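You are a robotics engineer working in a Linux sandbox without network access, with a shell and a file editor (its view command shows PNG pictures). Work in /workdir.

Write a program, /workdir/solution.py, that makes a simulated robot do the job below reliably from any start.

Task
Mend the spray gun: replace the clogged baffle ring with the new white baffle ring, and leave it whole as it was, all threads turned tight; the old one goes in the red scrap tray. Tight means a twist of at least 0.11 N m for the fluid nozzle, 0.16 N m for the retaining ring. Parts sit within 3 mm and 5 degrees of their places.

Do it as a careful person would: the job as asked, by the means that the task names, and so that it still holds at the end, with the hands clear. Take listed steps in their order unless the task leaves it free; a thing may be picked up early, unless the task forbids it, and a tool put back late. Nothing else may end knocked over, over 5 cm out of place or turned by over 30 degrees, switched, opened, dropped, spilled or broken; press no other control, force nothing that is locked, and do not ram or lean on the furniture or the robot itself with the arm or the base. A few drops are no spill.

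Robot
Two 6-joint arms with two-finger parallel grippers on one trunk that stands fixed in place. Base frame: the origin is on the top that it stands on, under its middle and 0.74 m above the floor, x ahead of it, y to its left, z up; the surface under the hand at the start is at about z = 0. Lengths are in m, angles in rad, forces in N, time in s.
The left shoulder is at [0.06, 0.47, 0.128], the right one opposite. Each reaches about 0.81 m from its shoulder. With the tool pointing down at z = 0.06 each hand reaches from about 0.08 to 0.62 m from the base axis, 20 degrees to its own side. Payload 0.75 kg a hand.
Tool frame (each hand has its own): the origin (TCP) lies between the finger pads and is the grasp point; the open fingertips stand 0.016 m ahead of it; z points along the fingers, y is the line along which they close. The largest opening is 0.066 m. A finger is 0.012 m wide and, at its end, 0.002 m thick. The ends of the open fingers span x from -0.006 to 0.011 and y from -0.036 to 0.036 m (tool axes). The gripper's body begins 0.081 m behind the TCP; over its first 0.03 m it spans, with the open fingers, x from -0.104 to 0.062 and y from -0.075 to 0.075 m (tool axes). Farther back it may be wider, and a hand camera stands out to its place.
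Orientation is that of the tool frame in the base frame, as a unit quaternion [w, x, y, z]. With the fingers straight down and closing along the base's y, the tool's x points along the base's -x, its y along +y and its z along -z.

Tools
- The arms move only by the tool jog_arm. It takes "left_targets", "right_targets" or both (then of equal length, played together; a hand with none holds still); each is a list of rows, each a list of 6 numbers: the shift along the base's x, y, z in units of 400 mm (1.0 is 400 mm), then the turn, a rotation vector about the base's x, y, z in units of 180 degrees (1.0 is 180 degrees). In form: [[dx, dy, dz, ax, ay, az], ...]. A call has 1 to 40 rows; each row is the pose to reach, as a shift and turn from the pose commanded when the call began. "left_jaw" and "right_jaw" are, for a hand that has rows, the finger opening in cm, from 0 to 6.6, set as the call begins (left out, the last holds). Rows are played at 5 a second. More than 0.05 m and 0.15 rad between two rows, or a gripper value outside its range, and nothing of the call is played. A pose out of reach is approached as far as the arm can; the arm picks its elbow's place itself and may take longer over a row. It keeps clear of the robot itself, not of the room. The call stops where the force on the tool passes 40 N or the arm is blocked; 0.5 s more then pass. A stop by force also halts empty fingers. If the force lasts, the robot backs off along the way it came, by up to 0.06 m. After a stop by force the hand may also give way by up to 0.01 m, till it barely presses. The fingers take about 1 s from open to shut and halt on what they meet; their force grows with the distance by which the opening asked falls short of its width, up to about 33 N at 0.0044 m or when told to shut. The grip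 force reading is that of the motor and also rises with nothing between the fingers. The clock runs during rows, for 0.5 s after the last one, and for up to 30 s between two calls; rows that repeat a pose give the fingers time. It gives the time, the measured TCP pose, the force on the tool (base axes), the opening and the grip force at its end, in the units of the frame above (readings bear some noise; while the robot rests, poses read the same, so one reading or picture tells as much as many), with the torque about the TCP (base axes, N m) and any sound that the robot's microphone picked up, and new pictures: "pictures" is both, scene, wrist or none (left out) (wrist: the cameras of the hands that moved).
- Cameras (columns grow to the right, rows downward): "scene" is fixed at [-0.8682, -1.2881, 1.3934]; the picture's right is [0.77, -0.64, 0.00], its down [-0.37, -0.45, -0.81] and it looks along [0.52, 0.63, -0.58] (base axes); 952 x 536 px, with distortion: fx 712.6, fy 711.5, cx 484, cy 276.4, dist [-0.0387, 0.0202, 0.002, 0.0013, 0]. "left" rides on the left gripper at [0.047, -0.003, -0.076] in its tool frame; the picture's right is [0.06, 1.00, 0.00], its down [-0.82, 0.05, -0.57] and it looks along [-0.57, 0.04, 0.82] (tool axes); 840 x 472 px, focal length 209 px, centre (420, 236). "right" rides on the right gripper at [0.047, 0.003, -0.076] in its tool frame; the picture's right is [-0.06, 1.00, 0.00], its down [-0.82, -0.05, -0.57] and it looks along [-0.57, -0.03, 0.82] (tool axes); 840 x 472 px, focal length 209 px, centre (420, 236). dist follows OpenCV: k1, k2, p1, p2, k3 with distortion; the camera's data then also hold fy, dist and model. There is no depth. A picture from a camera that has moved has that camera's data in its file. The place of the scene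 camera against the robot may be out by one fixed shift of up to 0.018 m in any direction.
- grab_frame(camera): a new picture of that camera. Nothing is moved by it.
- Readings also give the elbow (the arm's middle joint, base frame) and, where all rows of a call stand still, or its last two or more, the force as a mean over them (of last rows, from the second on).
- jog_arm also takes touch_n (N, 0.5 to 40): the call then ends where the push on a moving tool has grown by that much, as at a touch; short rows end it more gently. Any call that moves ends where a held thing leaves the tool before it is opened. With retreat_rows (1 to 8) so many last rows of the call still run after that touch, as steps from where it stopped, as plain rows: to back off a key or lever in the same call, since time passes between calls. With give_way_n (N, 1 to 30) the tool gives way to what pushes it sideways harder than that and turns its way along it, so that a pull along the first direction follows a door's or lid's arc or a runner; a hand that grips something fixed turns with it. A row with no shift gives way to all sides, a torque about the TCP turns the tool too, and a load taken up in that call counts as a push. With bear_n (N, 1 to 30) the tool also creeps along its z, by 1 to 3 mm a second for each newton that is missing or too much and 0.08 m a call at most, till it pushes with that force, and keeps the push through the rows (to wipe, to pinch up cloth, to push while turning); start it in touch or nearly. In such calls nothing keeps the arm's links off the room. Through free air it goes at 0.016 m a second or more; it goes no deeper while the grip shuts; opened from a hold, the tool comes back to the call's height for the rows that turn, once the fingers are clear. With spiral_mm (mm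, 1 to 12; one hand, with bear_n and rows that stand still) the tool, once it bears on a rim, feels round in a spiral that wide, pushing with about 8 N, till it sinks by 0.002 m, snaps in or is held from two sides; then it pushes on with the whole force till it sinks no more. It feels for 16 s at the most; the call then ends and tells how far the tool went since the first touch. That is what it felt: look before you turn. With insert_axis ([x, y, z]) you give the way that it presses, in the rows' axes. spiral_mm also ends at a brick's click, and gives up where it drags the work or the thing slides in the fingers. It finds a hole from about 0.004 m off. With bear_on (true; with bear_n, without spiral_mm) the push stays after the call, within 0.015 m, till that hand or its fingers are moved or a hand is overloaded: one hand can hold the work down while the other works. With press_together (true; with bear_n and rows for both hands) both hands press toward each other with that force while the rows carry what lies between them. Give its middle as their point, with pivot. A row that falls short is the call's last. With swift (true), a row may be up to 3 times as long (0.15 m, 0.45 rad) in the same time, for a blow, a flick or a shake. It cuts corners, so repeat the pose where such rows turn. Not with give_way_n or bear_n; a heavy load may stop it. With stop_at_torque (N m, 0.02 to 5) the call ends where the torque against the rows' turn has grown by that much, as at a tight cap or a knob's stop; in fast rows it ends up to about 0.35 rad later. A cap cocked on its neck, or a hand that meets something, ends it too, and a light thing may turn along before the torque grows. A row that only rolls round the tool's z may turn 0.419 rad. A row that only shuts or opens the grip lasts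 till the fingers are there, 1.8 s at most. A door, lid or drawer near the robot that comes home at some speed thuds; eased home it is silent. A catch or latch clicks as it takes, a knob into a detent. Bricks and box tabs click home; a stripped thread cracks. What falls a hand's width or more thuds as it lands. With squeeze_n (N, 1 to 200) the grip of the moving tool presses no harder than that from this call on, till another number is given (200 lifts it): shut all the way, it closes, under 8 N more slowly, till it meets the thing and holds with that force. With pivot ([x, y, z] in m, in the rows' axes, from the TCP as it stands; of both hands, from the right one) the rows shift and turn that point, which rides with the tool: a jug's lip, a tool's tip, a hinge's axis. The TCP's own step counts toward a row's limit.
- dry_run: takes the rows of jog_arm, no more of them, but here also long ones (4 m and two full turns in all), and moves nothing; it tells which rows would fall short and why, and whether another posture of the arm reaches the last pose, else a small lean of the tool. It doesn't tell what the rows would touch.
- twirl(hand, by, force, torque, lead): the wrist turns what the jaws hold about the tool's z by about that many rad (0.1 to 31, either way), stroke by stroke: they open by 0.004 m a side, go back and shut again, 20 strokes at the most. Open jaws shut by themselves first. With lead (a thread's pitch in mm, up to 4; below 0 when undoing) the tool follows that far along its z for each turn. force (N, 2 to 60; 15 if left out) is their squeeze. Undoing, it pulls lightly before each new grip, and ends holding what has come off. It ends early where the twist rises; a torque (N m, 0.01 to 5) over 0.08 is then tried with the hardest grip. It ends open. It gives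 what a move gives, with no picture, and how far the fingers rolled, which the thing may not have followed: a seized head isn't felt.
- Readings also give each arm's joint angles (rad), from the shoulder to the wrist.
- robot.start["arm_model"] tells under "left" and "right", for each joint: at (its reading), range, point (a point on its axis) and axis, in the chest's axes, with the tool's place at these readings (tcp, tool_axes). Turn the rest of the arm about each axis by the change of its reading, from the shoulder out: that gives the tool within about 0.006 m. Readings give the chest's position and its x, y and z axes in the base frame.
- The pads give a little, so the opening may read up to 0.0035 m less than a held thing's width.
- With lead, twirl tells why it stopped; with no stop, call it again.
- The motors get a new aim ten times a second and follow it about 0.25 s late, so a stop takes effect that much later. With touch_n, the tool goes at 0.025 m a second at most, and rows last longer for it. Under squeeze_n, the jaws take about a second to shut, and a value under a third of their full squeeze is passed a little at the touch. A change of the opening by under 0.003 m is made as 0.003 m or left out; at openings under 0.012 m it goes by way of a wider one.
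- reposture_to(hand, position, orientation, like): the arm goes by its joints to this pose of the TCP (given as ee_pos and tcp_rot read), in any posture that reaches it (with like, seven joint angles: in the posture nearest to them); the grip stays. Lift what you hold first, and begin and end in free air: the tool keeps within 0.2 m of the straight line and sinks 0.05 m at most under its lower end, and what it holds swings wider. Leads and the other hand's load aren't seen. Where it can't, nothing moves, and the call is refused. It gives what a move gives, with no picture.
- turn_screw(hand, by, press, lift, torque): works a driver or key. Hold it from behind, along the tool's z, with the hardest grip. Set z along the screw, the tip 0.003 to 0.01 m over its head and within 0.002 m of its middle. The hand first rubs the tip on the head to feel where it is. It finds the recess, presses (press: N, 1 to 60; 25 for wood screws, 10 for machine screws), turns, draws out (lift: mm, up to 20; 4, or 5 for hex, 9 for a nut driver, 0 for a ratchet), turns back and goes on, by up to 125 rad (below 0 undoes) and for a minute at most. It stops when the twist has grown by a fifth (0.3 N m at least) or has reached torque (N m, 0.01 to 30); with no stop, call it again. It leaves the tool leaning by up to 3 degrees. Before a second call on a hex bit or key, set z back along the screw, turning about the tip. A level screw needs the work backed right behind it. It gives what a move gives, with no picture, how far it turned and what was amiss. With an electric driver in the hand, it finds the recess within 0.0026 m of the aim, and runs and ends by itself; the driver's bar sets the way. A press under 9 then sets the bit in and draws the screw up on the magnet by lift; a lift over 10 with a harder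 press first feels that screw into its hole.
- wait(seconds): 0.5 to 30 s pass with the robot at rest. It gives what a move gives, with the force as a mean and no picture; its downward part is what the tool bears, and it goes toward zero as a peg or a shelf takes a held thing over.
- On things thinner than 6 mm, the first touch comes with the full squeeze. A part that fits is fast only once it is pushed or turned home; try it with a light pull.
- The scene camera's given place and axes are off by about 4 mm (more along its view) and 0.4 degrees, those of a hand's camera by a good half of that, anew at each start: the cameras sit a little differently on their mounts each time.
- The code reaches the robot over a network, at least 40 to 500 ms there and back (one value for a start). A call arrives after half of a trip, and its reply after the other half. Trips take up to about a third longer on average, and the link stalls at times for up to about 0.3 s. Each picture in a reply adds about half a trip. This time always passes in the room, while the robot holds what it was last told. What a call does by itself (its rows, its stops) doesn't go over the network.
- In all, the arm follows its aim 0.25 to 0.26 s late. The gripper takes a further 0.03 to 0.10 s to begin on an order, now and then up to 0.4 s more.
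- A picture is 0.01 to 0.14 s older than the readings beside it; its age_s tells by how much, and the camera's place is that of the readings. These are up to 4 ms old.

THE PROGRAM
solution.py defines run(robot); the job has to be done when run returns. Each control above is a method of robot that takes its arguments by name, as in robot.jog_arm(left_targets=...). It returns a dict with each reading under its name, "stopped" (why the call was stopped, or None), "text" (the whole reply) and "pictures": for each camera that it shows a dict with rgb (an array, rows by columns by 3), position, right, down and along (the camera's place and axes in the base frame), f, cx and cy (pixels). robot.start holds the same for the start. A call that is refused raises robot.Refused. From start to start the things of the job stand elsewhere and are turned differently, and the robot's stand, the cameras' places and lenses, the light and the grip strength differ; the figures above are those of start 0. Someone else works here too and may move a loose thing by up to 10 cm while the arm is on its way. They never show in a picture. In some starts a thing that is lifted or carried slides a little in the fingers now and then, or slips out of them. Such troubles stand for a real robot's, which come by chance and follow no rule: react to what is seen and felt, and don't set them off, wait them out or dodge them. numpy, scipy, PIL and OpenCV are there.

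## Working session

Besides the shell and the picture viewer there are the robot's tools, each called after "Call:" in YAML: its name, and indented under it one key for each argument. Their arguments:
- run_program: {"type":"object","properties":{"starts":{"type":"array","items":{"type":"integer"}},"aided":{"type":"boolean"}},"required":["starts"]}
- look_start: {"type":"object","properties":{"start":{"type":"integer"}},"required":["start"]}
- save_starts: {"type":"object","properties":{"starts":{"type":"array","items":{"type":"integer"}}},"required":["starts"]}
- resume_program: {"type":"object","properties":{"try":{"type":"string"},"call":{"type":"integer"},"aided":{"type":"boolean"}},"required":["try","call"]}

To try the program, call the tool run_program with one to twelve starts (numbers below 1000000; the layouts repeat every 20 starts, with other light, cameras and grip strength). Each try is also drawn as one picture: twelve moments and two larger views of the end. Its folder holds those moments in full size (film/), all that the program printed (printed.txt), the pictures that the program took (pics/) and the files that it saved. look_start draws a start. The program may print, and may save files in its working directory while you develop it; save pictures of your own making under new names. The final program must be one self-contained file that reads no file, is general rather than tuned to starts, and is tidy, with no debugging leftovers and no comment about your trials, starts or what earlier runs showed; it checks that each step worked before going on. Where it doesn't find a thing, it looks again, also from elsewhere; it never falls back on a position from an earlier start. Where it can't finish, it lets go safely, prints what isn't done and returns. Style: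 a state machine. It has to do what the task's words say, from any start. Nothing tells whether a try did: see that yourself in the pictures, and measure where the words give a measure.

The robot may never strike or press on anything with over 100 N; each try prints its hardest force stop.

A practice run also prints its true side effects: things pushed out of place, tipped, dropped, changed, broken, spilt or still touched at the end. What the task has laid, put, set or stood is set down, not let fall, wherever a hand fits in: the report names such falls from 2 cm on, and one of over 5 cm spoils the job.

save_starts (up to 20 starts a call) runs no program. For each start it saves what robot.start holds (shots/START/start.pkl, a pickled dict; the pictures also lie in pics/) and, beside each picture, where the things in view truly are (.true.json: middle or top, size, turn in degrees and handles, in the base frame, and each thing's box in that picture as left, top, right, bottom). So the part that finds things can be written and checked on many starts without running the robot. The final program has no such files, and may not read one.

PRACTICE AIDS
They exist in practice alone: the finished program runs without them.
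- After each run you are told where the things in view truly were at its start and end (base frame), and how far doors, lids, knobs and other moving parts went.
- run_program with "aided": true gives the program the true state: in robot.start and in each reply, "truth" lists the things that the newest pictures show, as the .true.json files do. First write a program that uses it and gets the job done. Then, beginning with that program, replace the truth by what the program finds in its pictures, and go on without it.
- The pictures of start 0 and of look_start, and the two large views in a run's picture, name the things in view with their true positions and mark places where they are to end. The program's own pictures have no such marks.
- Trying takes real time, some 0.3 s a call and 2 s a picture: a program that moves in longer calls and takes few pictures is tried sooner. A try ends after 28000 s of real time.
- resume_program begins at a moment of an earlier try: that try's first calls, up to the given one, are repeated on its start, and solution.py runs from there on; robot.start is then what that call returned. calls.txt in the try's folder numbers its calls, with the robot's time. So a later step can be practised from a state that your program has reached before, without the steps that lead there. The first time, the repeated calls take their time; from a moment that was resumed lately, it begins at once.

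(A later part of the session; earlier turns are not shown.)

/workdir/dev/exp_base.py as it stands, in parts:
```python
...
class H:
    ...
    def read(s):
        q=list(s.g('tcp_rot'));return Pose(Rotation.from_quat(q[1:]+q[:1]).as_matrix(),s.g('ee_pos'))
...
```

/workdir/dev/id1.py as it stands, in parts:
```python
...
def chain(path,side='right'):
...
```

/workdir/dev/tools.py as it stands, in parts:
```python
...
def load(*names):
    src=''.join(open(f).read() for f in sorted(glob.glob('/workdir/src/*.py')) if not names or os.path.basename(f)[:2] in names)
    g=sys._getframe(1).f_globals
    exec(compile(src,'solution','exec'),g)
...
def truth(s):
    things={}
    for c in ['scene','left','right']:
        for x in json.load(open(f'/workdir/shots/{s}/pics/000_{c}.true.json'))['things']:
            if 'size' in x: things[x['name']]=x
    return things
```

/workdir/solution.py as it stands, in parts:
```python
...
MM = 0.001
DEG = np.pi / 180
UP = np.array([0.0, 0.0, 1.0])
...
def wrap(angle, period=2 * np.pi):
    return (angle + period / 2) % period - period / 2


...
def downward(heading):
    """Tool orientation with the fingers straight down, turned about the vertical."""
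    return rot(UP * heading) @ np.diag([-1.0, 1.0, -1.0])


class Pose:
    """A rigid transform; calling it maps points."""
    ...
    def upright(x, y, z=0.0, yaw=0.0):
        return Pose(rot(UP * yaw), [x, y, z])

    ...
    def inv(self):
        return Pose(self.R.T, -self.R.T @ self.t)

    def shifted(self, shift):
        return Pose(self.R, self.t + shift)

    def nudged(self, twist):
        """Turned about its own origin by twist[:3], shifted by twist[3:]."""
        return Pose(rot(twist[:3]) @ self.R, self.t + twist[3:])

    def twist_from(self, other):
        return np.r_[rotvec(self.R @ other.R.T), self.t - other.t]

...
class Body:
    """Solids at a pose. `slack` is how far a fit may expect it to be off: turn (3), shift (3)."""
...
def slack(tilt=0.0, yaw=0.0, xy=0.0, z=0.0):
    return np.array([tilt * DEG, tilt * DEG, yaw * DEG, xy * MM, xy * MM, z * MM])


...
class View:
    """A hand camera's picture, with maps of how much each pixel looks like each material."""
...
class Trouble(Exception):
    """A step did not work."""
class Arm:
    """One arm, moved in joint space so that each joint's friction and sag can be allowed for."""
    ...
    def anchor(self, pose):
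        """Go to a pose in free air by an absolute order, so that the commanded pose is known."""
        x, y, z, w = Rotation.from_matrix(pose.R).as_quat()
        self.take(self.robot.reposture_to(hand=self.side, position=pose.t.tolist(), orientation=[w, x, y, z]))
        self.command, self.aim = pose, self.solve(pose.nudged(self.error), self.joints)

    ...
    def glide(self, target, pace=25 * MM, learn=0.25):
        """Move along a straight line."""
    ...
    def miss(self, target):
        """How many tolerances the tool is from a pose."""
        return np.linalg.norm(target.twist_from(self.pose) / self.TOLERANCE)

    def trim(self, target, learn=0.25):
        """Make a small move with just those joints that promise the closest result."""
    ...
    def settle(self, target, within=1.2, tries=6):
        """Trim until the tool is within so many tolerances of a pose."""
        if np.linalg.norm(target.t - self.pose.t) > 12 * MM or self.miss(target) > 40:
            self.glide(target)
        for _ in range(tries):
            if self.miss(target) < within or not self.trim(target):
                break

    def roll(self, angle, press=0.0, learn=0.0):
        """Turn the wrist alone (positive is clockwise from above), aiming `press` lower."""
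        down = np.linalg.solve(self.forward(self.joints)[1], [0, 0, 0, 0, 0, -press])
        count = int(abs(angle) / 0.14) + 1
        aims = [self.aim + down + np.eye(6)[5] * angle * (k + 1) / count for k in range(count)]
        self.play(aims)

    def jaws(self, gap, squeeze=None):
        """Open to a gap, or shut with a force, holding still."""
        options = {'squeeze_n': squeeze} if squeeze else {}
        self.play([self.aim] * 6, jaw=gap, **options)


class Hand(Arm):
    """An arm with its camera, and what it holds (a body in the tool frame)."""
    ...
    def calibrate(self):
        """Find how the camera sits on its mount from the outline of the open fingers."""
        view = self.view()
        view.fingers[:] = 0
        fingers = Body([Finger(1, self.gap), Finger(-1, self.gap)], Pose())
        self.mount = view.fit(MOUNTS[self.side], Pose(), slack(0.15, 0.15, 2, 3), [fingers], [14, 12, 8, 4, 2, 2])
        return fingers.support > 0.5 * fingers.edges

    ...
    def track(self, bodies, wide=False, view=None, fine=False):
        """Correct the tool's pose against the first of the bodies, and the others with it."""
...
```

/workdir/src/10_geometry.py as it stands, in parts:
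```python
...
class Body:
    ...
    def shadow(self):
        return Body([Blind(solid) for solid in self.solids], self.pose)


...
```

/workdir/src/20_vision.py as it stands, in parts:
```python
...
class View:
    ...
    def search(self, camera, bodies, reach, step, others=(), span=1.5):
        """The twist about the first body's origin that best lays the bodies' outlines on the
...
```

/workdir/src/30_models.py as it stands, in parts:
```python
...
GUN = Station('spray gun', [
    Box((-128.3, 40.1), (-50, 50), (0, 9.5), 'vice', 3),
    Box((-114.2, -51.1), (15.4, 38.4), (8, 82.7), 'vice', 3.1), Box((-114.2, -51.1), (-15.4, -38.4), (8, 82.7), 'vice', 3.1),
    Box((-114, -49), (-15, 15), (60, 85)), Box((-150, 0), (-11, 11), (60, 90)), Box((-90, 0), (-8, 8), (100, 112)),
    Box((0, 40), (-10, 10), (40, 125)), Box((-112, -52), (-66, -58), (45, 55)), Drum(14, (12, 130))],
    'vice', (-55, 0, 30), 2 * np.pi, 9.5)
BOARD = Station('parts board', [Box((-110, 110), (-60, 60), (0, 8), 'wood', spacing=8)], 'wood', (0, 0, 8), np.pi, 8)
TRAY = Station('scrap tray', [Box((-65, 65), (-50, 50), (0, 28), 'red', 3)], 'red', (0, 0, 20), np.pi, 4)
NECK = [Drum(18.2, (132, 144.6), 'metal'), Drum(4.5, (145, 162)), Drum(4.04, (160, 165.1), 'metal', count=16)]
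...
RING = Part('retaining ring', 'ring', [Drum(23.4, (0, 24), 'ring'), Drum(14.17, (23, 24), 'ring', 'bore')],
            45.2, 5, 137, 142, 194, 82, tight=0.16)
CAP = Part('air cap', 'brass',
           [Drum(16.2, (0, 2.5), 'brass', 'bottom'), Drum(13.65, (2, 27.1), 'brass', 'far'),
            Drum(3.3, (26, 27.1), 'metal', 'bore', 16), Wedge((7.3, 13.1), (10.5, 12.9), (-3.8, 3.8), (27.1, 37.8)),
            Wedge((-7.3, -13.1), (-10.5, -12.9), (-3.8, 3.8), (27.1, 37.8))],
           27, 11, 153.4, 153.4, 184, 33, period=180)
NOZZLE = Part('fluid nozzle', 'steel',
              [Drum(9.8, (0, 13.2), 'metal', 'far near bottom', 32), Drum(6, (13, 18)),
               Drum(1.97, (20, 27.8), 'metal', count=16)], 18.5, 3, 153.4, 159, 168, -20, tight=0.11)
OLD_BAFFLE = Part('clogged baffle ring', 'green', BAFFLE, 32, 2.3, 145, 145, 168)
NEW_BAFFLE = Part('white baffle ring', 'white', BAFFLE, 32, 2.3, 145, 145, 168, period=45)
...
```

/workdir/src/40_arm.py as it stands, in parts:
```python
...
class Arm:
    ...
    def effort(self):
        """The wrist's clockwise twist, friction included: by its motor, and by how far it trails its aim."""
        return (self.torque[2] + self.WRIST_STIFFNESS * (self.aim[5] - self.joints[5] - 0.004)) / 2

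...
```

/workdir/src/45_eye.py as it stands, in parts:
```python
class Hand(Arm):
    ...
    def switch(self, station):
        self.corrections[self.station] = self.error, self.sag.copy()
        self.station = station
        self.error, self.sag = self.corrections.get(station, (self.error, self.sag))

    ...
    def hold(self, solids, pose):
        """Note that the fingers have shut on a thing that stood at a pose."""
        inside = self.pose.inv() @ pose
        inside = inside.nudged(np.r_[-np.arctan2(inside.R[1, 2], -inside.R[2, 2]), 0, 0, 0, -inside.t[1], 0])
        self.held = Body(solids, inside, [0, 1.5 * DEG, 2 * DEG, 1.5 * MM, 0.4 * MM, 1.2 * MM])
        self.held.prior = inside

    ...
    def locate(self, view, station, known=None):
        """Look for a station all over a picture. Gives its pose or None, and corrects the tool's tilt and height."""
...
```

```bash
cd /workdir && cat > src/50_shop.py <<'E'


# ---------------------------------------------------------------- workshop

class Workshop:
    """The two hands, what is known of the things on the bench, and how to look at them."""

    CRUISE = 0.235
    LOOKOUTS = [(0.18, 0.12, 0), (0.18, 0.3, 0), (0.32, 0.2, 0), (0.2, 0.0, 60), (0.25, 0.25, 90), (0.1, 0.25, 0)]

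    def __init__(self, robot):
        self.robot = robot
        self.right, self.left = self.hands = Hand(robot, 'right'), Hand(robot, 'left')
        self.bodies = {}            # station or part: its body
        self.places = {}            # part: the station that it is at, or the hand that holds it

    def parts_at(self, place):
        return [part for part in self.places if self.places[part] is place]

    def note(self, part, place, pose):
        self.places[part], self.bodies[part] = place, Body(part.solids, pose)

    def on_gun(self, z, yaw=0.0):
        return self.bodies[GUN].pose @ Pose.upright(0, 0, z, yaw)

    # -- looking

    def sight(self, hand, station):
        """Take a picture and place the station by it, with all that is on it."""
        known = self.bodies[station].pose if station in self.bodies else None
        pose = hand.locate(hand.view(), station, known)
        if pose and known:
            pose = Pose.upright(*pose.t, known.yaw + wrap(pose.yaw - known.yaw, station.period))
            for part in self.parts_at(station):
                self.bodies[part].pose = pose @ known.inv() @ self.bodies[part].pose
        if pose:
            self.bodies[station] = Body(station.solids, pose)
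        return pose is not None

    def lookouts(self, hand):
        """Take the hand to one place after another from which it sees its side of the bench."""
        mirror = 1 if hand is self.left else -1
        self.retire(self.left if hand is self.right else self.right)
        for x, y, heading in self.LOOKOUTS:
            pose = Pose(downward(-mirror * heading * DEG), [x, mirror * y, 0.27])
            if hand.reach(pose) is not None:
                hand.glide(pose)
                yield

    def find(self, hand, station):
        """Look for a station from where the hand is, then from elsewhere."""
        if not any(self.sight(hand, station) for _ in itertools.chain([None], self.lookouts(hand))):
            raise Trouble(f'the {station.name} is not to be seen')

    def look(self, hand, focus=None, reaches=MEDIUM):
        """Correct the hand's pose against its station; measure the part in focus and tell if it is seen."""
        view, station = hand.view(), hand.station
        others = [self.bodies[part] for part in self.parts_at(station) if part is not focus]
        head = [Body(NECK, self.bodies[GUN].pose)] + others if station is GUN else []
        shadows = [body.shadow() for body in head or others]
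        target = [self.bodies[focus]] if focus else []
        veil = [body.shadow() for body in target]
        base = self.bodies[station]
        play = {3: slack(0.15, 0.3, 1, 1), 8: slack(1, 1, 3, 3), 16: slack(2, 2, 8, 6)}[reaches[0]]
        start = None
        if reaches is not FINE:
            start = view.fit(hand.pose, hand.mount, play, [base, *shadows, *veil], reaches)
            if not base.seen(0.3, 10):
                raise Trouble(f'the {station.name} is not where it was')
            if head:
                twist, score = view.search(start @ hand.mount, head, slack(xy=2.5), slack(xy=0.5), veil)
                start = start.shifted(-twist[3:] * (score > 0.25))
        bodies = [base, *(head or shadows)]
        if focus:
            start = view.fit(hand.pose, hand.mount, play, bodies + veil, FINE, start)
            before = target[0].pose
            self.aim_at(view, start @ hand.mount, focus, bodies, reaches is FINE)
            tool = view.fit(hand.pose, hand.mount, play, bodies + target, FINE, start)
            seen = target[0].seen(0.4, 12)
            target[0].slack, target[0].prior = slack(), None
            if seen:
                hand.error = tool.twist_from(hand.read)
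                return True
            target[0].pose = before
        hand.track(view, bodies + veil, play, FINE, start)
        return False

    def aim_at(self, view, camera, part, others, fine):
        """Give a part its slack, and bring its outline close to where the picture shows it."""
        body, turns = self.bodies[part], part is CAP
        if self.places[part] is GUN:
            body.pose = body.prior = Pose.upright(*self.on_gun(body.pose.t[2]).t, body.pose.yaw)
            body.slack = slack(0.5, 10 * turns, 0.2, 0.7 if fine else 2)
            reach = slack(0, 12 * turns, 0.5, 1.5 if fine else 6)
        else:
            body.slack = slack(0, 10 * turns, 3, 0.3)
            reach = slack(0, 12 * turns, 2 if fine else 9, 0)
        twist, _ = view.search(camera, [body], reach, slack(1, 3, 0.5, 0.5), others)
        body.pose = body.pose.nudged(twist)

    def watch(self, hand, part, reaches=MEDIUM):
        """Look, and insist on seeing the part."""
        if not self.look(hand, part, reaches) and not self.look(hand, part, COARSE):
            raise Trouble(f'the {part.name} is not where it was')

    # -- getting about

    def rise(self, hand):
        """Go straight up, out of harm's way, as far as the arm reaches."""
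        for z in np.arange(self.CRUISE, hand.pose.t[2] + 0.015, -0.01):
            target = Pose(hand.pose.R, [*hand.pose.t[:2], z])
            joints = hand.reach(target)
            if joints is not None and joints[2] > 0.55:
                return hand.glide(target)

    def retire(self, hand):
        """Take a hand to its own side of the bench."""
        home = hand.shoulder * [0, 0.9, 0] + [0.25, 0, 0.29]
        if np.linalg.norm(hand.pose.t - home) > 0.04:
            self.rise(hand)
            hand.switch(None)
            hand.glide(Pose(downward(0), home))

    def visit(self, hand, station, vantage):
        """Go to the pose `vantage()` over a station, and take bearings there."""
        if hand.station is not station:
            if station is GUN:
                self.retire(self.left if hand is self.right else self.right)
            self.rise(hand)
            hand.switch(station)
        elif np.linalg.norm((vantage().t - hand.pose.t)[:2]) > 0.01:
            self.rise(hand)
        for _ in range(3):
            hand.glide(vantage())
            self.find(hand, station)
            if np.linalg.norm(vantage().t - hand.pose.t) < 0.035:
                return
        raise Trouble(f'the {hand.side} hand does not get over the {station.name}')

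    def ease(self, hand, pose):
        """What speaks against a tool pose: a stretched elbow or a wrist near its stops. Infinite out of reach."""
        joints = hand.reach(pose)
        if joints is None:
            return np.inf
        return 10 * (max(0, 0.8 - joints[2]) + max(0, abs(joints[5]) - 2.6) + max(0, joints[4] - 2.05))

    def strain_at_gun(self, hand, pose):
        """`ease`, and how badly the camera sees the vice: it is best seen aslant, ahead of the hand."""
        aslant = abs(wrap(pose.yaw - self.bodies[GUN].pose.yaw - np.pi))
        return self.ease(hand, pose) + abs(aslant - 65 * DEG) / (45 * DEG)

    def stance(self, hand, part):
        """The heading and the least lean with which a hand works on a part at the gun."""
        best = (np.inf,)
        for lean in np.array([0, 8, -8, 16, -16, 24, -24, 32, -32, 40, -40]) * DEG:
            for heading in np.arange(0, 360, 15) * DEG if best[0] > abs(lean) / (8 * DEG) else []:
                pose = Pose(downward(heading, lean), self.on_gun(part.clear + 0.04).t)
                best = min(best, (self.strain_at_gun(hand, pose) + abs(lean) / (8 * DEG), heading, lean))
        if best[0] == np.inf:
            raise Trouble(f'the gun is out of reach for the {hand.side} arm')
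        return best[1:]

    def visit_gun(self, hand, part):
        self.visit(hand, GUN, lambda: Pose(downward(*self.stance(hand, part)), self.on_gun(part.clear + 0.04).t))

    def crowding(self, pose, part):
        """How far the gripper at a pose cuts into a margin around the gun and the other parts."""
        half = part.width / 2 / MM + 7
        probes = [[3, half, 14, 4], [2, half + 6, -4, 10], [0, half + 14, -22, 16], [0, 65, -95, 15], [50, 0, -85, 20],
                  [-92, 0, -97, 16], [-55, 0, -97, 16]]
        probes = np.array(probes + [[x, -y, z, r] for x, y, z, r in probes[:4]]) * MM
        points = pose(probes[:, :3])
        gun = self.bodies[GUN].pose
        posts = [(gun([x * MM, 0, top * MM]), radius * MM)
                 for x, top, radius in [(0, 191, 25), (22, 125, 22), (-40, 112, 20), (-82, 112, 50), (-130, 95, 22)]]
        posts += [(self.bodies[other].pose([0, 0, other.height]), other.radius)
                  for other, place in self.places.items() if other is not part and place in (BOARD, TRAY)]
        clear = min((np.maximum(np.linalg.norm((points - top)[:, :2], axis=1) - radius, points[:, 2] - top[2])
                     - probes[:, 3]).min() for top, radius in posts)
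        return max(0, 12 * MM - clear) / (3 * MM)
E
cat > src/60_job.py <<'E'


# --------------------------------------------------------------------- job

class Job(Workshop):
    """The steps of the job. Each first sees whether it is still needed, so it can be begun again."""

    CARRY_N, TURN_N = 15, 200           # squeeze
    STROKE = 2.6                        # the wrist rolls this far to either side of its middle

    def survey(self):
        for hand in self.hands:
            hand.anchor(Pose(downward(0), hand.read.t))
            hand.jaws(0.066)
            if not any(hand.calibrate() for _ in itertools.chain([None], self.lookouts(hand))):
                raise Trouble(f'the {hand.side} camera does not show its fingers')
        self.find(self.right, GUN)
        self.find(self.right, BOARD)
        self.retire(self.left)
        self.find(self.left, TRAY)
        for part in (OLD_BAFFLE, NOZZLE, CAP, RING):
            self.note(part, GUN, self.on_gun(part.home))
        self.visit(self.right, BOARD, lambda: Pose(downward(0), self.bodies[BOARD].pose.t + UP * 0.2))
        board = self.bodies[BOARD]
        self.right.glide(Pose(downward(0), board.pose.t + UP * 0.12))
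        for _ in range(2):
            self.note(NEW_BAFFLE, BOARD, board.pose @ Pose(t=PIN))
            if self.look(self.right, NEW_BAFFLE, COARSE):
                return
            board.pose = board.pose @ Pose.upright(0, 0, 0, np.pi)
        raise Trouble('the white baffle ring is not on its pin')

    # -- grasping and setting down

    def grip(self, hand, part, squeeze):
        hand.jaws(0, squeeze)
        if not -2.8 * MM < hand.gap - part.width < 2 * MM:
            hand.jaws(part.width + 14 * MM)
            raise Trouble(f'the fingers did not shut on the {part.name}')

    def pick(self, hand, part):
        """Take a part from where it is and lift it clear."""
        place = self.places[part]
        if place is hand:
            return
        body = self.bodies[part]
        if place is GUN:
            self.visit_gun(hand, part)
            heading, lean = self.stance(hand, part)
        else:
            lean = self.stance(hand, part)[1] if part is not OLD_BAFFLE else 0.0
            heading = self.grasp_heading(hand, part, lean)
            self.visit(hand, place, lambda: Pose(downward(heading, lean), [*body.pose.t[:2], 0.2]))

        def grasp(lift):
            return Pose.upright(*body.pose.t + UP * lift, heading) @ part.grasp(lean)

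        hand.jaws(part.width + 16 * MM)
        if place is not GUN:
            hand.glide(grasp(0.06))
        self.watch(hand, part, COARSE)
        for lift in (22 * MM, 10 * MM, 0):
            hand.settle(grasp(lift), 2.5 if lift else 1.2)
            self.watch(hand, part)
        hand.settle(grasp(0))
        self.grip(hand, part, self.CARRY_N)
        hand.hold(part.solids, body.pose)
        self.places[part] = hand
        start = hand.pose
        for lift in np.arange(4 * MM, (part.clear - body.pose.t[2] if place is GUN else 8 * MM) + 6 * MM, 6 * MM):
            hand.trim(start.shifted(UP * lift))
        self.check_grip(hand, part)

    def grasp_heading(self, hand, part, lean):
        """The heading for taking a part off the board: clear of its neighbours, and fit for the gun."""
        pose = self.bodies[part].pose

        def cost(heading):
            tool = Pose.upright(*pose.t, heading) @ part.grasp(lean)
            total = self.crowding(tool, part) + self.ease(hand, tool) + 0.2 * abs(wrap(heading - 0.7))
            if part is CAP:
                total += self.placing(hand, part, tool.inv() @ pose)[0]
            return total

        return min(np.arange(0, 360, 15) * DEG, key=cost)

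    def placing(self, hand, part, inside):
        """The best of the turns that a held part may have on the gun, as (cost, turn)."""
        return min((self.strain_at_gun(hand, self.on_gun(part.clear + 0.015, yaw) @ inside.inv()), yaw)
                   for yaw in np.arange(0, 2 * np.pi, part.period))

    def check_grip(self, hand, part):
        if abs(hand.gap - part.width) > 4 * MM:
            raise Trouble(f'the {part.name} is no longer between the fingers')

    def release(self, hand, part):
        pose = hand.pose @ hand.held.pose
        hand.jaws(part.width + 14 * MM)
        hand.held = None
        self.note(part, hand.station, Pose.upright(*pose.t, pose.yaw))

    def set_down(self, hand, part, station, spot, turn):
        """Lower the held part onto the floor of a station."""
        def over(lift):
            return Pose.upright(*spot() + UP * (station.floor + lift), turn()) @ hand.held.pose.inv()

        self.visit(hand, station, lambda: Pose(over(0).R, [*over(0).t[:2], 0.2]))
        hand.glide(over(0.06))
        self.look(hand, reaches=COARSE)
        hand.settle(over(0.015), 3)
        self.look(hand)
        for lift in (8 * MM, 3 * MM):
            hand.trim(over(lift))
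        self.look(hand, reaches=FINE)
        hand.trim(over(-1.5 * MM), learn=0)
        self.check_grip(hand, part)
        self.release(hand, part)
        body = self.bodies[part]
        body.pose = Pose.upright(*body.pose.t[:2], station.floor, body.pose.yaw)
        hand.glide(hand.pose.shifted(UP * 0.04))
        self.watch(hand, part)

    def park(self, part):
        """Lift a part off the gun and set it down on the board."""
        hand = self.right
        if self.places[part] is not BOARD:
            self.pick(hand, part)

            def spot():
                return self.bodies[BOARD].pose([part.spot, 0, 0])

            def cost(yaw):
                tool = Pose.upright(*spot() + UP * BOARD.floor, yaw) @ hand.held.pose.inv()
                return self.crowding(tool, part) + self.ease(hand, tool) + 0.2 * abs(wrap(tool.yaw - 0.7))

            turn = min(np.arange(0, 360, 15) * DEG, key=cost)
            self.set_down(hand, part, BOARD, spot, lambda: turn)

    def scrap(self, part):
        """Lift a part off the gun and set it down in the tray."""
        hand = self.left
        if self.places[part] is not TRAY:
            self.pick(hand, part)
            self.rise(hand)
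            tray = self.bodies[TRAY].pose

            def cost(yaw):
                tool = Pose.upright(*tray.t + UP * TRAY.floor, yaw) @ hand.held.pose.inv()
                return self.crowding(tool, part) + self.ease(hand, tool) + abs(np.cos(tool.yaw - tray.yaw))

            turn = min(np.arange(0, 360, 15) * DEG, key=cost)
            self.set_down(hand, part, TRAY, lambda: self.bodies[TRAY].pose.t, lambda: turn)

    def fit(self, part):
        """Put a part onto the gun's head."""
        hand = self.right
        if self.places[part] is GUN:
            return
        self.pick(hand, part)
        yaw = self.placing(hand, part, hand.held.pose)[1]

        def over(z):
            return self.on_gun(z, yaw) @ hand.held.pose.inv()

        def height():
            return (hand.pose @ hand.held.pose).t[2]

        self.visit(hand, GUN, lambda: over(part.clear + 0.02))
        self.look(hand)
        for _ in range(4):
            hand.settle(over(part.clear + 5 * MM), 2)
            self.look(hand)
            for _ in range(4):
                hand.settle(over(part.clear))
                self.look(hand, reaches=FINE)
                if hand.miss(over(part.clear)) < 1.6:
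                    break
            self.check_grip(hand, part)
            for z in np.linspace(part.clear, part.rest - 2 * MM, int((part.clear - part.rest) / (4 * MM)) + 2)[1:]:
                hand.trim(over(z), learn=0)
                self.look(hand, reaches=FINE)
                if height() > z + 7 * MM:
                    break
            if height() < part.rest + 2.5 * MM:
                self.release(hand, part)
                self.watch(hand, part)
                return
            for z in np.arange(height() + 4 * MM, part.clear, 6 * MM):
                hand.trim(over(z))
        raise Trouble(f'the {part.name} does not go onto the gun')

    # -- threads

    def turner(self, part):
        """Bring the hand that can stand straight over the gun to a threaded part."""
        pose = Pose(downward(0), self.on_gun(0.185).t)
        hand = min(self.hands, key=lambda hand: self.ease(hand, pose) + 0.3 * (hand is self.left))
        if hand.station is not GUN:
            self.visit_gun(hand, part)
        hand.jaws(part.width + 14 * MM)
        self.watch(hand, part)
        return hand

    def take_thread(self, hand, part, wrist):
        """Shut the fingers on a part with the wrist at an angle and its axis on the part's."""
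        body = self.bodies[part]

        def centred(lift=0.0):
            return Pose(downward(hand.pose.yaw), self.on_gun(body.pose.t[2] + part.tip + 16 * MM + lift).t)

        if hand.pose.t[2] > centred(0.015).t[2]:
            hand.glide(centred(0.012))
            self.watch(hand, part)
        hand.roll(wrist - hand.joints[5])
        self.watch(hand, part)
        for _ in range(3):
            hand.settle(centred())
            self.watch(hand, part, FINE)
            if hand.miss(centred()) < 1.8:
                break
        self.grip(hand, part, self.TURN_N)

    def unscrew(self, part):
        """Turn a part till it has risen off its thread, and a little more."""
        if self.places[part] is not GUN:
            return
        hand = self.turner(part)
        for stroke in range(1, 10):
            self.take_thread(hand, part, self.STROKE)
            hand.roll(-2 * self.STROKE)
            hand.jaws(part.width + 14 * MM)
            self.watch(hand, part)
            if stroke >= 5 and self.bodies[part].pose.t[2] > part.rest - 2 * MM:
                return
        raise Trouble(f'the {part.name} does not come loose')

    def tighten(self, part):
        """Screw a part down in short steps till the twist is well over what counts as tight."""
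        hand, efforts = self.turner(part), []
        for _ in range(9):
            self.take_thread(hand, part, -self.STROKE)
            hand.roll(0.05, press=2 * MM)
            twists = [0.0]
            while hand.joints[5] < self.STROKE and min(twists[-2:]) < 1.55 * part.tight:
                hand.roll(0.04 if twists[-1] > 0.045 else 0.13)
                efforts.append(hand.effort())
                twists.append(efforts[-1] - min(np.median(efforts), 0.06))
            hand.roll(-0.02)
            hand.jaws(part.width + 14 * MM)
            self.watch(hand, part)
            if np.sort(twists)[-3:].mean() > 1.3 * part.tight:
                if self.bodies[part].pose.t[2] > part.home + 2.5 * MM:
                    raise Trouble(f'the {part.name} binds before it is home')
                return
        raise Trouble(f'the {part.name} does not get tight')

    def finish(self):
        for hand in self.hands:
            self.retire(hand)

    def recover(self):
        pass


# name: (step, its arguments, the next state, the state to go back to after trouble)
STATES = {
    'find the things': (Job.survey, (), 'unscrew the ring', 'find the things'),
    'unscrew the ring': (Job.unscrew, (RING,), 'take off the ring', 'unscrew the ring'),
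    'take off the ring': (Job.park, (RING,), 'take off the cap', 'take off the ring'),
    'take off the cap': (Job.park, (CAP,), 'unscrew the nozzle', 'take off the cap'),
    'unscrew the nozzle': (Job.unscrew, (NOZZLE,), 'take off the nozzle', 'unscrew the nozzle'),
    'take off the nozzle': (Job.park, (NOZZLE,), 'scrap the old baffle', 'take off the nozzle'),
    'scrap the old baffle': (Job.scrap, (OLD_BAFFLE,), 'fit the new baffle', 'scrap the old baffle'),
    'fit the new baffle': (Job.fit, (NEW_BAFFLE,), 'fit the nozzle', 'fit the new baffle'),
    'fit the nozzle': (Job.fit, (NOZZLE,), 'tighten the nozzle', 'fit the nozzle'),
    'tighten the nozzle': (Job.tighten, (NOZZLE,), 'fit the cap', 'tighten the nozzle'),
    'fit the cap': (Job.fit, (CAP,), 'fit the ring', 'fit the cap'),
    'fit the ring': (Job.fit, (RING,), 'tighten the ring', 'fit the ring'),
    'tighten the ring': (Job.tighten, (RING,), 'clear the hands', 'tighten the ring'),
    'clear the hands': (Job.finish, (), None, 'clear the hands'),
}
E
sed -i 's/^PIN_SEAT = .*/PIN = np.array([-75, 20, 14.5]) * MM                            # where the spare baffle sits on the board/' src/30_models.py
cat > dev/h2.py <<'E'


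# ---- dev harness
import pickle as _pickle, io as _io, sys as _sys, traceback as _tb, time as _time
np.set_printoptions(precision=1,suppress=True,linewidth=220)
U=np.r_[[DEG]*3,[MM]*3]
class Recorder:
    def __init__(s, robot, n0=0):
        s._r = robot; s.Refused = robot.Refused; s.start = robot.start; s.log = []; s.n = n0; s.truth={}; s.pic=None
        s._keep('start', {}, robot.start)
    def _keep(s, name, kw, rep):
        d = {k: v for k, v in rep.items() if k not in('pictures','text')}
        d['pictures'] = {c: {k: v for k, v in p.items() if k != 'rgb'} for c, p in (rep.get('pictures') or {}).items()}
        for c, p in (rep.get('pictures') or {}).items():
            d['pictures'][c]['sum'] = int(np.asarray(p['rgb'])[::7, ::7].sum()); s.pic=d
        d['call'] = name; d['args'] = kw; d['n'] = s.n
        for t in rep.get('truth') or []:
            if 'centre' in t:
                old=s.truth.get(t['name']);t['n']=s.n
                if old and t['name'] in('spray gun vice','gun parts board','red scrap tray') and np.linalg.norm(np.subtract(old['centre'],t['centre']))>.004: note('MOVED',t['name'],old['centre'],'->',t['centre'],old['yaw'],t['yaw'])
                s.truth[t['name']]=t
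        if rep.get('sound'): note('SOUND',rep['sound'])
        s.log.append(d)
    def __getattr__(s, name):
        f = getattr(s._r, name)
        def g(**kw):
            rep = f(**kw); s.n += 1; s._keep(name, kw, rep); return rep
        return g
REC=None;TRACE=[];NOTES=[]
def trace(*a): TRACE.append(f'{REC.n if REC else 0:4d} '+' '.join(map(str,a)))
def note(*a): trace(*a);NOTES.append(TRACE[-1])
def _consts():
    c={k:v for k,v in globals().items() if isinstance(v,(Part,Station,type)) and getattr(v,'__module__',None)==Pose.__module__}
    c.update({k+'.s':v.solids for k,v in list(c.items()) if isinstance(v,(Part,Station))});c['REC']=REC;return c
def dump(o):
    ids={id(v):k for k,v in _consts().items()};f=_io.BytesIO();p=_pickle.Pickler(f);p.persistent_id=lambda x:ids.get(id(x));p.dump(o);return f.getvalue()
def undump(b):
    u=_pickle.Unpickler(_io.BytesIO(b));u.persistent_load=_consts().__getitem__;return u.load()
_TN={'air cap':'brass air cap'}
def _name(b): 
    return next((k for k,v in globals().items() if isinstance(v,(Part,Station)) and v.solids is b.solids),'NECK' if b.solids is NECK else None)
def _truth(part):
    t=REC.truth.get(_TN.get(part.name,part.name))
    return f" true {np.array(t['centre'][:2])*1000} z{t['foot_top_z'][0]*1000:.0f} y{t['yaw']:.0f} t{t['tilt']}" if t and t['n']==REC.n else ''
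_fit=View.fit
def _fit2(self,tool,mount,ts,bodies,reaches,start=None):
    out=_fit(self,tool,mount,ts,bodies,reaches,start);Workshop.last=[(_name(b),b.pose.R,b.pose.t,b.support,b.edges) for b in bodies if _name(b)];return out
View.fit=_fit2
def _record(job,hand,tag,extra=''):
    held=next((p for p,w in job.places.items() if w is hand),None);st=hand.station;B=job.bodies
    d=REC.pic;W=hand.pose;M=hand.mount
    cn={id(v):k for k,v in _consts().items()}
    d.update(tag=tag,state=job.dev_state,fit=(W.R,W.t,M.R,M.t),gap=hand.gap,bodies=[(cn[id(k)],b.pose.R,b.pose.t) for k,b in B.items() if k is st or job.places.get(k) is st],held=hand.held and (cn[id(held)],hand.held.pose.R,hand.held.pose.t))
    s=f'{hand.side[0]} {tag} {extra}'
    if st in B:
        rel=B[st].pose.inv()@W;s+=f' rel{rel.t/MM} h{W.yaw/DEG:.0f} '+' '.join(f'{n[:3]}{a:.0f}/{b:.0f}' for n,_,_,a,b in Workshop.last if b)
        if hand.held:
            p=rel@hand.held.pose;s+=f' | held{p.t/MM} tl{p.R[:2,2]/DEG} in{hand.held.pose.t/MM} {hand.held.support:.0f}/{hand.held.edges:.0f}'+(f' y{wrap(p.yaw,np.pi)/DEG:.1f}' if held is CAP else '')+_truth(held)
    trace(s)
_look=Workshop.look
def _look2(self,hand,focus=None,reaches=MEDIUM):
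    ok='FAIL'
    try: ok=_look(self,hand,focus,reaches);return ok
    finally:
        _record(self,hand,'look%d'%reaches[0],ok if focus or ok=='FAIL' else '')
        if focus:
            p=self.bodies[hand.station].pose.inv()@self.bodies[focus].pose;TRACE[-1]+=f' | {focus.name.split()[-1]}{p.t/MM}'+(f' y{wrap(p.yaw,np.pi)/DEG:.1f}' if focus is CAP else '')+_truth(focus)
            if ok is not True: NOTES.append(TRACE[-1])
Workshop.look=_look2
_sight=Workshop.sight
def _sight2(self,hand,station):
    ok=_sight(self,hand,station);b=self.bodies.get(station);Workshop.last=[]
    _record(self,hand,'sight',f'{station.name} {ok} {b and b.pose.t[:2]/MM} {b and round(b.pose.yaw/DEG)} err{hand.error/U}');return ok
Workshop.sight=_sight2
_grip=Job.grip
def _grip2(self,hand,part,sq):
    try: _grip(self,hand,part,sq)
    finally: trace('grip',part.name,'%.1f'%(hand.gap/MM))
Job.grip=_grip2
_eff=Arm.effort
def _eff2(self):
    e=_eff(self)
    if ' eff' not in TRACE[-1]: trace('eff')
    TRACE[-1]+=' %.0f'%(e*100);return e
Arm.effort=_eff2
def run(robot):
    global REC
    st=globals().get('STATE');marks={}
    REC=Recorder(robot,st[0] if st else 0)
    if st: job,state=undump(st[1])
    else: job,state=Job(REC),'find the things'
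    troubles=0;t0=_time.process_time()
    try:
        while state and state!=globals().get('STOP'):
            job.dev_state=state;marks[REC.n]=dump((job,state));trace('==',state)
            step,args,nxt,back=STATES[state]
            try: globals().get('HOOK',lambda *a:0)(job,state);step(job,*args);state=nxt
            except (Trouble,robot.Refused) as e:
                note('TROUBLE',state,':',e);troubles+=1
                if troubles>globals().get('TROUBLES',0): break
                job.recover();state=back
        else: job.dev_state=state;marks[REC.n]=dump((job,state))
    except Exception: note(_tb.format_exc()[-900:])
    finally:
        _pickle.dump(REC.log,open('log.pkl','wb'));_pickle.dump(marks,open('marks.pkl','wb'));open('trace.txt','w').write('\n'.join(TRACE)+'\n')
        print('\n'.join(x[:200] for x in NOTES[-8:]));print('END',state,REC.n,'cpu %.0f'%(_time.process_time()-t0))
E
cat > dev/b.sh <<'E'
#!/bin/bash
# b.sh [RUN CALL] [extra python]
cd /workdir; cat src/[1-6]* dev/h2.py > solution.py
if [ -n "$2" ]; then python3 -c "
import pickle,glob
m=pickle.load(open(glob.glob('runs/$1*/marks.pkl')[0],'rb'));print('STATE=',($2,m[$2]))" >> solution.py; shift; shift; fi
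echo "$1" >> solution.py; python3 -m py_compile solution.py
E
chmod +x dev/b.sh; dev/b.sh
```

```text
(no output)
```

Call:
run_program:
  starts: [9]
  aided: true

```text
start 9: the program ran to its end; ended at 541 s after 290 calls; force stops 0; side effects: none; picture: runs/023_start9/film.png
truly, at the start (base frame, m): spray gun vice middle [0.196, 0.033, 0.083], turned -83.0 degrees; white baffle ring middle [0.27, -0.223, 0.019], turned -99.0 degrees; brass air cap middle [0.21, -0.021, 0.173], turned -83.0 degrees; fluid nozzle middle [0.21, -0.021, 0.167], turned -83.0 degrees; retaining ring middle [0.21, -0.021, 0.149], turned -83.0 degrees; red scrap tray inside top [0.232, 0.271, 0.004], turned -106.0 degrees; spray gun leaflet middle [0.496, -0.059, 0.133], turned -97.0 degrees; gun parts board middle [0.238, -0.293, 0.011], turned -99.0 degrees; red scrap tray middle [0.232, 0.271, 0.014], turned -106.0 degrees
truly, at the end (base frame, m): spray gun vice middle [0.196, 0.032, 0.083], turned -83.0 degrees; white baffle ring middle [0.27, -0.223, 0.019], turned -99.0 degrees; brass air cap middle [0.232, -0.326, 0.027], turned -43.0 degrees; fluid nozzle middle [0.243, -0.273, 0.022], turned -26.0 degrees; retaining ring middle [0.229, -0.373, 0.02], turned -29.0 degrees; clogged baffle ring middle [0.233, 0.27, 0.009], turned -90.0 degrees; red scrap tray inside top [0.232, 0.271, 0.004], turned -106.0 degrees; red scrap tray middle [0.232, 0.271, 0.014], turned -106.0 degrees; gun parts board middle [0.239, -0.293, 0.011], turned -99.0 degrees; first print browser page middle [0.312, -0.742, 0.553], turned to -44.0 degrees (shut -55.0, open 55.0); spray gun leaflet middle [0.496, -0.059, 0.133], turned -97.0 degrees
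truly, parts that move: first print browser page turns from -55 (shut) to 55 (open) degrees: -44 at the start, -44 to -44 on the way, -44 at the end
  14 r look16 False rel[ -1.   -1.7 120. ] h0 BOA70/70 | ring[-75.   20.   14.5] true [ 270. -223.] z14 y-99 t0
 289 l look8 False rel[ 0.5  3.3 62.4] h158 TRA45/49 | ring[ 0.7 -1.5  4. ] true [233. 270.] z4 y-90 t0
 290 l look16 False rel[ 0.4  3.4 62.3] h158 TRA45/49 | ring[ 0.7 -1.5  4. ] true [233. 270.] z4 y-90 t0
 290 TROUBLE scrap the old baffle : the clogged baffle ring is not where it was
END scrap the old baffle 290 cpu 16
```

```bash
cd /workdir && cut -c1-215 runs/023_start9/trace.txt | awk 'NR<=26 || NR>=48' | head -120
```

```text
   0 == find the things
   7 r sight spray gun True [213.5 -23.3] -85 err[-1.1 -0.9 -0.   0.   0.  -2.3]
   8 r sight parts board True [ 234.1 -296.3] 79 err[-0.8 -0.7 -0.   0.   0.  -2. ]
  10 l sight scrap tray True [236.4 272.5] 75 err[-0.6  0.7  0.   0.   0.   2.2]
  12 r sight parts board True [ 239.4 -294.5] 79 err[-0.8 -1.  -0.   0.   0.  -0.7] rel[ -3.3   4.9 204.7] h0 
  14 r look16 False rel[ -1.   -1.7 120. ] h0 BOA70/70 | ring[-75.   20.   14.5] true [ 270. -223.] z14 y-99 t0
  15 r look16 True rel[  1.2   1.7 120. ] h0 BOA70/70 OLD21/21 | ring[-75.1  19.8  14.5] true [ 270. -223.] z14 y-99 t0
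  15 == unscrew the ring
  18 r sight spray gun True [209.8 -25.3] -85 err[-0.8 -0.6  0.2  1.  -1.3 -4.3] rel[ -4.3   3.4 226.5] h30 
  20 r look8 True rel[ -2.7   2.6 226.6] h30 GUN52/77 NOZ16/16 CAP89/96 RIN47/59 | ring[ -0.    0.  136.7] true [210. -21.] z137 y-83 t0
  22 r look8 True rel[ -0.1  -1.4 167.7] h30 GUN52/84 NOZ16/16 CAP81/94 RIN42/51 | ring[ -0.    0.1 136.6] true [210. -21.] z137 y-83 t0
  24 r look8 True rel[  0.6   0.  168.2] h-77 GUN40/42 NOZ16/16 CAP70/75 RIN43/53 | ring[  0.1   0.  136.9] true [210. -21.] z137 y-83 t0
  28 r look3 True rel[ -0.1   0.6 157.7] h-77 GUN41/41 NOZ8/11 CAP69/73 RIN38/49 | ring[  0.1   0.1 137. ] true [210. -21.] z137 y-83 t0
  29 grip retaining ring 45.4
  32 r look8 True rel[  0.3   1.8 159. ] h-139 GUN57/77 NOZ12/16 CAP76/94 RIN26/49 | ring[  0.1  -0.1 137.9] true [210. -21.] z139 y-151 t0
  34 r look8 True rel[  0.3   2.1 158.6] h-78 GUN40/41 NOZ13/13 CAP67/73 RIN37/48 | ring[  0.1   0.  138.2] true [210. -21.] z139 y-151 t0
  40 r look3 True rel[  0.4   0.5 159.5] h-78 GUN40/41 NOZ11/13 CAP69/73 RIN40/49 | ring[  0.    0.  138.2] true [210. -21.] z139 y-151 t0
  45 r look3 True rel[  0.3  -0.2 160. ] h-78 GUN40/41 NOZ11/13 CAP69/73 RIN41/51 | ring[  0.1   0.  138.1] true [210. -21.] z139 y-151 t0
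  46 r look3 True rel[  0.3  -0.1 160. ] h-78 GUN40/41 NOZ13/13 CAP67/73 RIN42/51 | ring[  0.1   0.  138.1] true [210. -21.] z139 y-151 t0
  47 grip retaining ring 44.5
  50 r look8 True rel[  0.4   0.3 160.6] h-140 GUN56/75 NOZ14/16 CAP75/95 RIN26/50 | ring[  0.1  -0.1 139.1] true [210. -21.] z140 y146 t0
  52 r look8 True rel[ -0.5   1.  160.3] h-78 GUN41/42 NOZ10/13 CAP69/72 RIN40/50 | ring[  0.    0.  139.5] true [210. -21.] z140 y146 t0
  54 r look3 True rel[  0.7   0.5 160.2] h-78 GUN39/40 NOZ10/13 CAP70/73 RIN40/50 | ring[  0.    0.  139.5] true [210. -21.] z140 y146 t0
  56 r look3 True rel[  0.3  -0.2 160.3] h-78 GUN39/41 NOZ11/13 CAP68/73 RIN41/52 | ring[  0.    0.  139.4] true [210. -21.] z140 y146 t0
  57 r look3 True rel[  0.3  -0.2 160.3] h-78 GUN40/41 NOZ11/13 CAP69/73 RIN40/52 | ring[  0.    0.  139.4] true [210. -21.] z140 y146 t0
  58 grip retaining ring 44.5
 116 r look16  rel[80.8  2.4 89.1] h40 BOA44/44 | held[83.1  0.5 68.3] tl[-0.4  0.4] in[ 2.8  0.1 20.8] 69/81 true [ 227. -375.] z67 y-29 t0
 119 r look8  rel[80.3  1.5 43.5] h40 BOA47/48 | held[82.3 -0.4 22.7] tl[-0.1  0.4] in[ 2.8  0.1 20.8] 76/81 true [ 226. -374.] z21 y-29 t1
 122 r look3  rel[79.8  2.1 34.1] h40 BOA45/47 | held[82.  -0.1 13.2] tl[-0.8  1.5] in[ 2.6  0.2 21. ] 79/81 true [ 226. -374.] z12 y-29 t1
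 126 r look8 True rel[78.9  6.4 71.8] h40 BOA56/56 RIN96/96 | ring[80.1  2.9  8.1] true [ 229. -373.] z8 y-29 t0
 126 == take off the cap
 129 r sight spray gun True [206.6 -27.8] -85 err[-0.8 -0.4  0.1 -1.1 -4.  -4.8] rel[  0.2   0.3 226. ] h30 
 131 r look16 True rel[ -0.8   0.8 225.3] h30 GUN56/86 NEC19/26 OLD16/19 NOZ16/16 CAP105/115 | cap[  0.2  -0.1 152.6] y3.2 true [209. -22.] z154 y-81 t0
 135 r look8 True rel[ -0.9   3.2 201.4] h30 GUN55/80 NEC15/24 OLD17/20 NOZ16/16 CAP96/106 | cap[  0.2  -0.1 152.6] y5.0 true [209. -22.] z154 y-81 t0
 137 r look8 True rel[ -0.7   2.4 188.5] h30 GUN57/78 NEC13/24 OLD15/20 NOZ16/16 CAP92/105 | cap[  0.2  -0.1 152.7] y4.2 true [209. -22.] z154 y-81 t0
 142 r look8 True rel[ -0.7   3.2 180.3] h30 GUN55/76 NEC13/24 OLD9/11 NOZ16/16 CAP88/105 | cap[  0.2  -0.1 152.8] y4.3 true [209. -22.] z154 y-81 t0
 144 grip air cap 27.2
 153 r sight parts board True [ 240.7 -294.6] -100 err[-0.9 -0.7  0.6  1.5 -1.5 -0.3] rel[ 29.1   3.2 201.5] h66  | held[ 29.7   3.3 173.2] tl[ 1.2 -0.8] in[ 0.9 -0.  28.3] 82/84 y54.9 true [ 237. -323.] z172 y-44 t
 155 r look16  rel[31.7  1.  93.5] h67 BOA51/55 | held[33.2  0.4 65.2] tl[-0.5  0.6] in[ 1.  -0.  28.3] 79/85 y55.9 true [ 234. -326.] z65 y-43 t1
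 157 r look8  rel[31.9 -0.6 49.8] h66 BOA35/37 | held[32.8 -0.8 21.3] tl[ 0.4 -0.1] in[ 0.5 -0.1 28.5] 82/84 y55.5 true [ 232. -326.] z21 y-44 t1
 160 r look3  rel[31.5 -0.1 39.2] h66 BOA33/35 | held[32.8 -0.7 10.7] tl[-0.5  0.8] in[ 0.3 -0.1 28.6] 76/85 y55.4 true [ 233. -326.] z11 y-44 t2
 164 r look8 True rel[31.5  0.6 78.8] h66 BOA54/56 CAP103/114 | cap[33.7 -0.9  8.1] y55.7 true [ 232. -326.] z8 y-43 t0
 164 == unscrew the nozzle
 167 r sight spray gun True [206.3 -28.9] -85 err[-0.7 -0.5 -0.1 -2.1 -4.6 -2.9] rel[ -3.2  -1.9 209.8] h30 
 169 r look8 True rel[ -1.7  -1.9 208.3] h30 GUN47/78 NEC21/25 OLD26/41 NOZ41/60 | nozzle[ -0.    0.  153.3] true [210. -21.] z154 y-83 t0
 171 r look8 True rel[ -0.1   1.  180.8] h30 GUN46/70 NEC19/23 OLD19/34 NOZ44/59 | nozzle[  0.1   0.  153.1] true [210. -21.] z154 y-83 t0
 173 r look8 True rel[  0.3   1.1 181.1] h-78 GUN45/47 NEC20/25 OLD26/36 NOZ39/58 | nozzle[  0.1   0.  153.2] true [210. -21.] z154 y-83 t0
 179 r look3 True rel[ -0.4   0.3 173.4] h-78 GUN46/46 NEC15/20 OLD21/27 NOZ38/57 | nozzle[  0.1   0.1 153. ] true [210. -21.] z154 y-83 t0
 180 grip fluid nozzle 18.5
 183 r look8 True rel[ -0.2   0.3 174.6] h-141 GUN64/84 NEC16/21 OLD19/27 NOZ42/58 | nozzle[ -0.   -0.2 155.2] true [210. -21.] z155 y-148 t0
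 185 r look8 True rel[ -0.3  -0.1 174.1] h-78 GUN46/47 NEC17/21 OLD22/27 NOZ42/57 | nozzle[  0.2   0.  154.5] true [210. -21.] z155 y-148 t0
 186 r look3 True rel[ -0.4  -0.  174.1] h-78 GUN45/47 NEC17/21 OLD21/28 NOZ41/57 | nozzle[  0.1   0.  154.4] true [210. -21.] z155 y-148 t0
 187 grip fluid nozzle 18.4
 190 r look8 True rel[  0.5  -0.3 175. ] h-140 GUN63/80 NEC18/21 OLD17/28 NOZ47/58 | nozzle[  0.1  -0.1 155.9] true [210. -21.] z156 y148 t0
 192 r look8 True rel[ -0.7  -0.1 174. ] h-78 GUN45/47 NEC16/21 OLD19/26 NOZ35/57 | nozzle[  0.1   0.  155.8] true [210. -21.] z156 y148 t0
 194 r look3 True rel[ -0.1  -0.5 174. ] h-78 GUN45/47 NEC17/21 OLD22/28 NOZ38/57 | nozzle[  0.1   0.  155.5] true [210. -21.] z156 y148 t0
 195 grip fluid nozzle 18.2
 198 r look8 True rel[  0.3  -0.1 175.3] h-140 GUN61/80 NEC17/21 OLD21/28 NOZ41/58 | nozzle[  0.   -0.1 157.6] true [210. -21.] z158 y86 t0
 200 r look8 True rel[ -0.1   0.1 174.2] h-78 GUN46/47 NEC16/20 OLD21/27 NOZ39/57 | nozzle[  0.1  -0.1 156.6] true [210. -21.] z158 y86 t0
 201 r look3 True rel[ -0.2   0.1 174.2] h-78 GUN45/47 NEC16/20 OLD21/27 NOZ42/57 | nozzle[  0.1  -0.  156.5] true [210. -21.] z158 y86 t0
 202 grip fluid nozzle 18.2
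 205 r look8 True rel[  0.9  -0.2 175.4] h-140 GUN63/79 NEC19/21 OLD15/26 NOZ40/56 | nozzle[  0.1  -0.2 158.4] true [209. -22.] z158 y27 t0
 207 r look8 True rel[ -0.1  -0.6 174.8] h-78 GUN45/47 NEC16/22 OLD23/28 NOZ39/57 | nozzle[  0.1  -0.1 157.1] true [209. -22.] z158 y27 t0
 209 r look3 True rel[  0.3   0.1 174.6] h-78 GUN45/47 NEC18/22 OLD21/26 NOZ35/56 | nozzle[  0.1  -0.1 157.4] true [209. -22.] z158 y27 t0
 210 grip fluid nozzle 18.2
 213 r look8 True rel[  0.8  -0.6 174.9] h-140 GUN62/78 NEC21/21 OLD12/27 NOZ38/56 | nozzle[  0.1  -0.1 158.5] true [210. -22.] z158 y-35 t0
 213 == take off the nozzle
 215 r sight spray gun True [205.5 -32.3] -85 err[-1.3 -0.4 -0.2 -3.1 -6.  -3. ] rel[ -2.5   1.4 208.9] h30 
 217 r look16 True rel[  0.7  -0.9 209.1] h30 GUN52/80 NEC19/25 OLD27/36 NOZ45/60 | nozzle[  0.2  -0.1 157.9] true [210. -22.] z158 y-35 t0
 219 r look8 True rel[ -0.5   2.8 198.2] h30 GUN50/76 NEC12/24 OLD30/36 NOZ43/59 | nozzle[  0.1   0.  159.2] true [210. -22.] z158 y-35 t0
 221 r look8 True rel[ -0.7   2.4 187.7] h30 GUN53/72 NEC17/24 OLD22/36 NOZ45/59 | nozzle[  0.1  -0.2 158.4] true [210. -22.] z158 y-35 t0
 224 r look8 True rel[ -0.3   3.1 176.8] h30 GUN47/70 NEC18/23 OLD19/33 NOZ39/58 | nozzle[  0.2  -0.1 157.5] true [210. -22.] z158 y-35 t0
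 227 grip fluid nozzle 18.9
 233 r sight parts board True [ 241.2 -295.5] -100 err[-1.  -1.   0.8  2.4 -1.4 -1.5] rel[-24.5   0.3 199.6] h40  | held[-23.   -0.7 180.2] tl[ 0.9 -1.4] in[ 2.  -0.  19.4] 38/44 true [ 242. -272.] z181 y-25 t1
 235 r look16  rel[-19.2   1.4  85.5] h41 BOA45/45 | held[-17.5  -0.4  66.3] tl[0.6 0.6] in[ 1.9 -0.  19.2] 40/44 true [ 241. -276.] z66 y-25 t2
 237 r look8  rel[-22.3   1.1  40.7] h41 BOA34/34 | held[-20.4  -0.5  20.9] tl[-0.6  0.9] in[ 1.8 -0.1 19.9] 35/44 true [ 241. -273.] z21 y-25 t2
 240 r look3  rel[-21.4   1.2  32. ] h40 BOA32/32 | held[-18.5  -1.1  13. ] tl[-2.4  2. ] in[ 2.7 -0.  19.2] 23/44 true [ 241. -274.] z13 y-25 t3
 244 r look8 True rel[-22.6   4.2  68.9] h40 BOA44/44 NOZ50/62 | nozzle[-21.1   1.9   8. ] true [ 243. -273.] z8 y-26 t0
 244 == scrap the old baffle
 248 l sight spray gun True [209.3 -27.7] -83 err[-0.6  0.9  0.   0.   0.  -1.4] rel[  4.2  -4.7 203.7] h150 
 250 l look16 True rel[  6.4  -4.2 201.3] h150 GUN58/83 NEC34/41 OLD38/57 | ring[ -0.    0.1 143.6] true [210. -21.] z145 y-83 t0
 255 l look8 True rel[ -0.3  -4.3 184.6] h165 GUN56/81 NEC34/39 OLD46/58 | ring[  0.2   0.1 145.7] true [210. -21.] z145 y-83 t0
 257 l look8 True rel[ -2.7  -3.3 173.7] h165 GUN52/78 NEC29/38 OLD37/57 | ring[ -0.    0.  145.8] true [210. -21.] z145 y-83 t0
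 264 l look8 True rel[ -0.   -4.2 168.4] h165 GUN50/74 NEC31/38 OLD35/56 | ring[  0.1  -0.1 145.5] true [210. -21.] z145 y-83 t0
 269 grip clogged baffle ring 31.9
 277 l sight scrap tray True [234.8 266.7] 75 err[ 0.4  0.8  0.2  0.7 -3.3 -0.3] rel[  6.6   5.7 204.5] h158  | held[  5.9   0.7 189.2] tl[0.6 0.1] in[ 2.8  0.  15.9] 39/53 true [234. 277.] z188 y-90 t1
 279 l look16  rel[ 2.1  3.1 76.9] h158 TRA46/50 | held[ 2.  -0.9 60.9] tl[-0.7 -5.6] in[ 1.6 -0.3 16.5] 42/53 true [234. 272.] z62 y-90 t1
 282 l look8  rel[ 2.4  4.7 35.3] h158 TRA39/43 | held[ 2.  -0.8 19.3] tl[-0.   0.9] in[ 1.4 -0.2 16.9] 41/53 true [233. 272.] z18 y-91 t7
 285 l look3  rel[ 1.2  5.5 25.7] h158 TRA38/42 | held[0.8 0.6 9.2] tl[-0.2  1. ] in[ 1.1 -0.2 17.2] 50/54 true [232. 271.] z9 y-91 t6
 289 l look8 False rel[ 0.5  3.3 62.4] h158 TRA45/49 | ring[ 0.7 -1.5  4. ] true [233. 270.] z4 y-90 t0
 290 l look16 False rel[ 0.4  3.4 62.3] h158 TRA45/49 | ring[ 0.7 -1.5  4. ] true [233. 270.] z4 y-90 t0
 290 TROUBLE scrap the old baffle : the clogged baffle ring is not where it was
```

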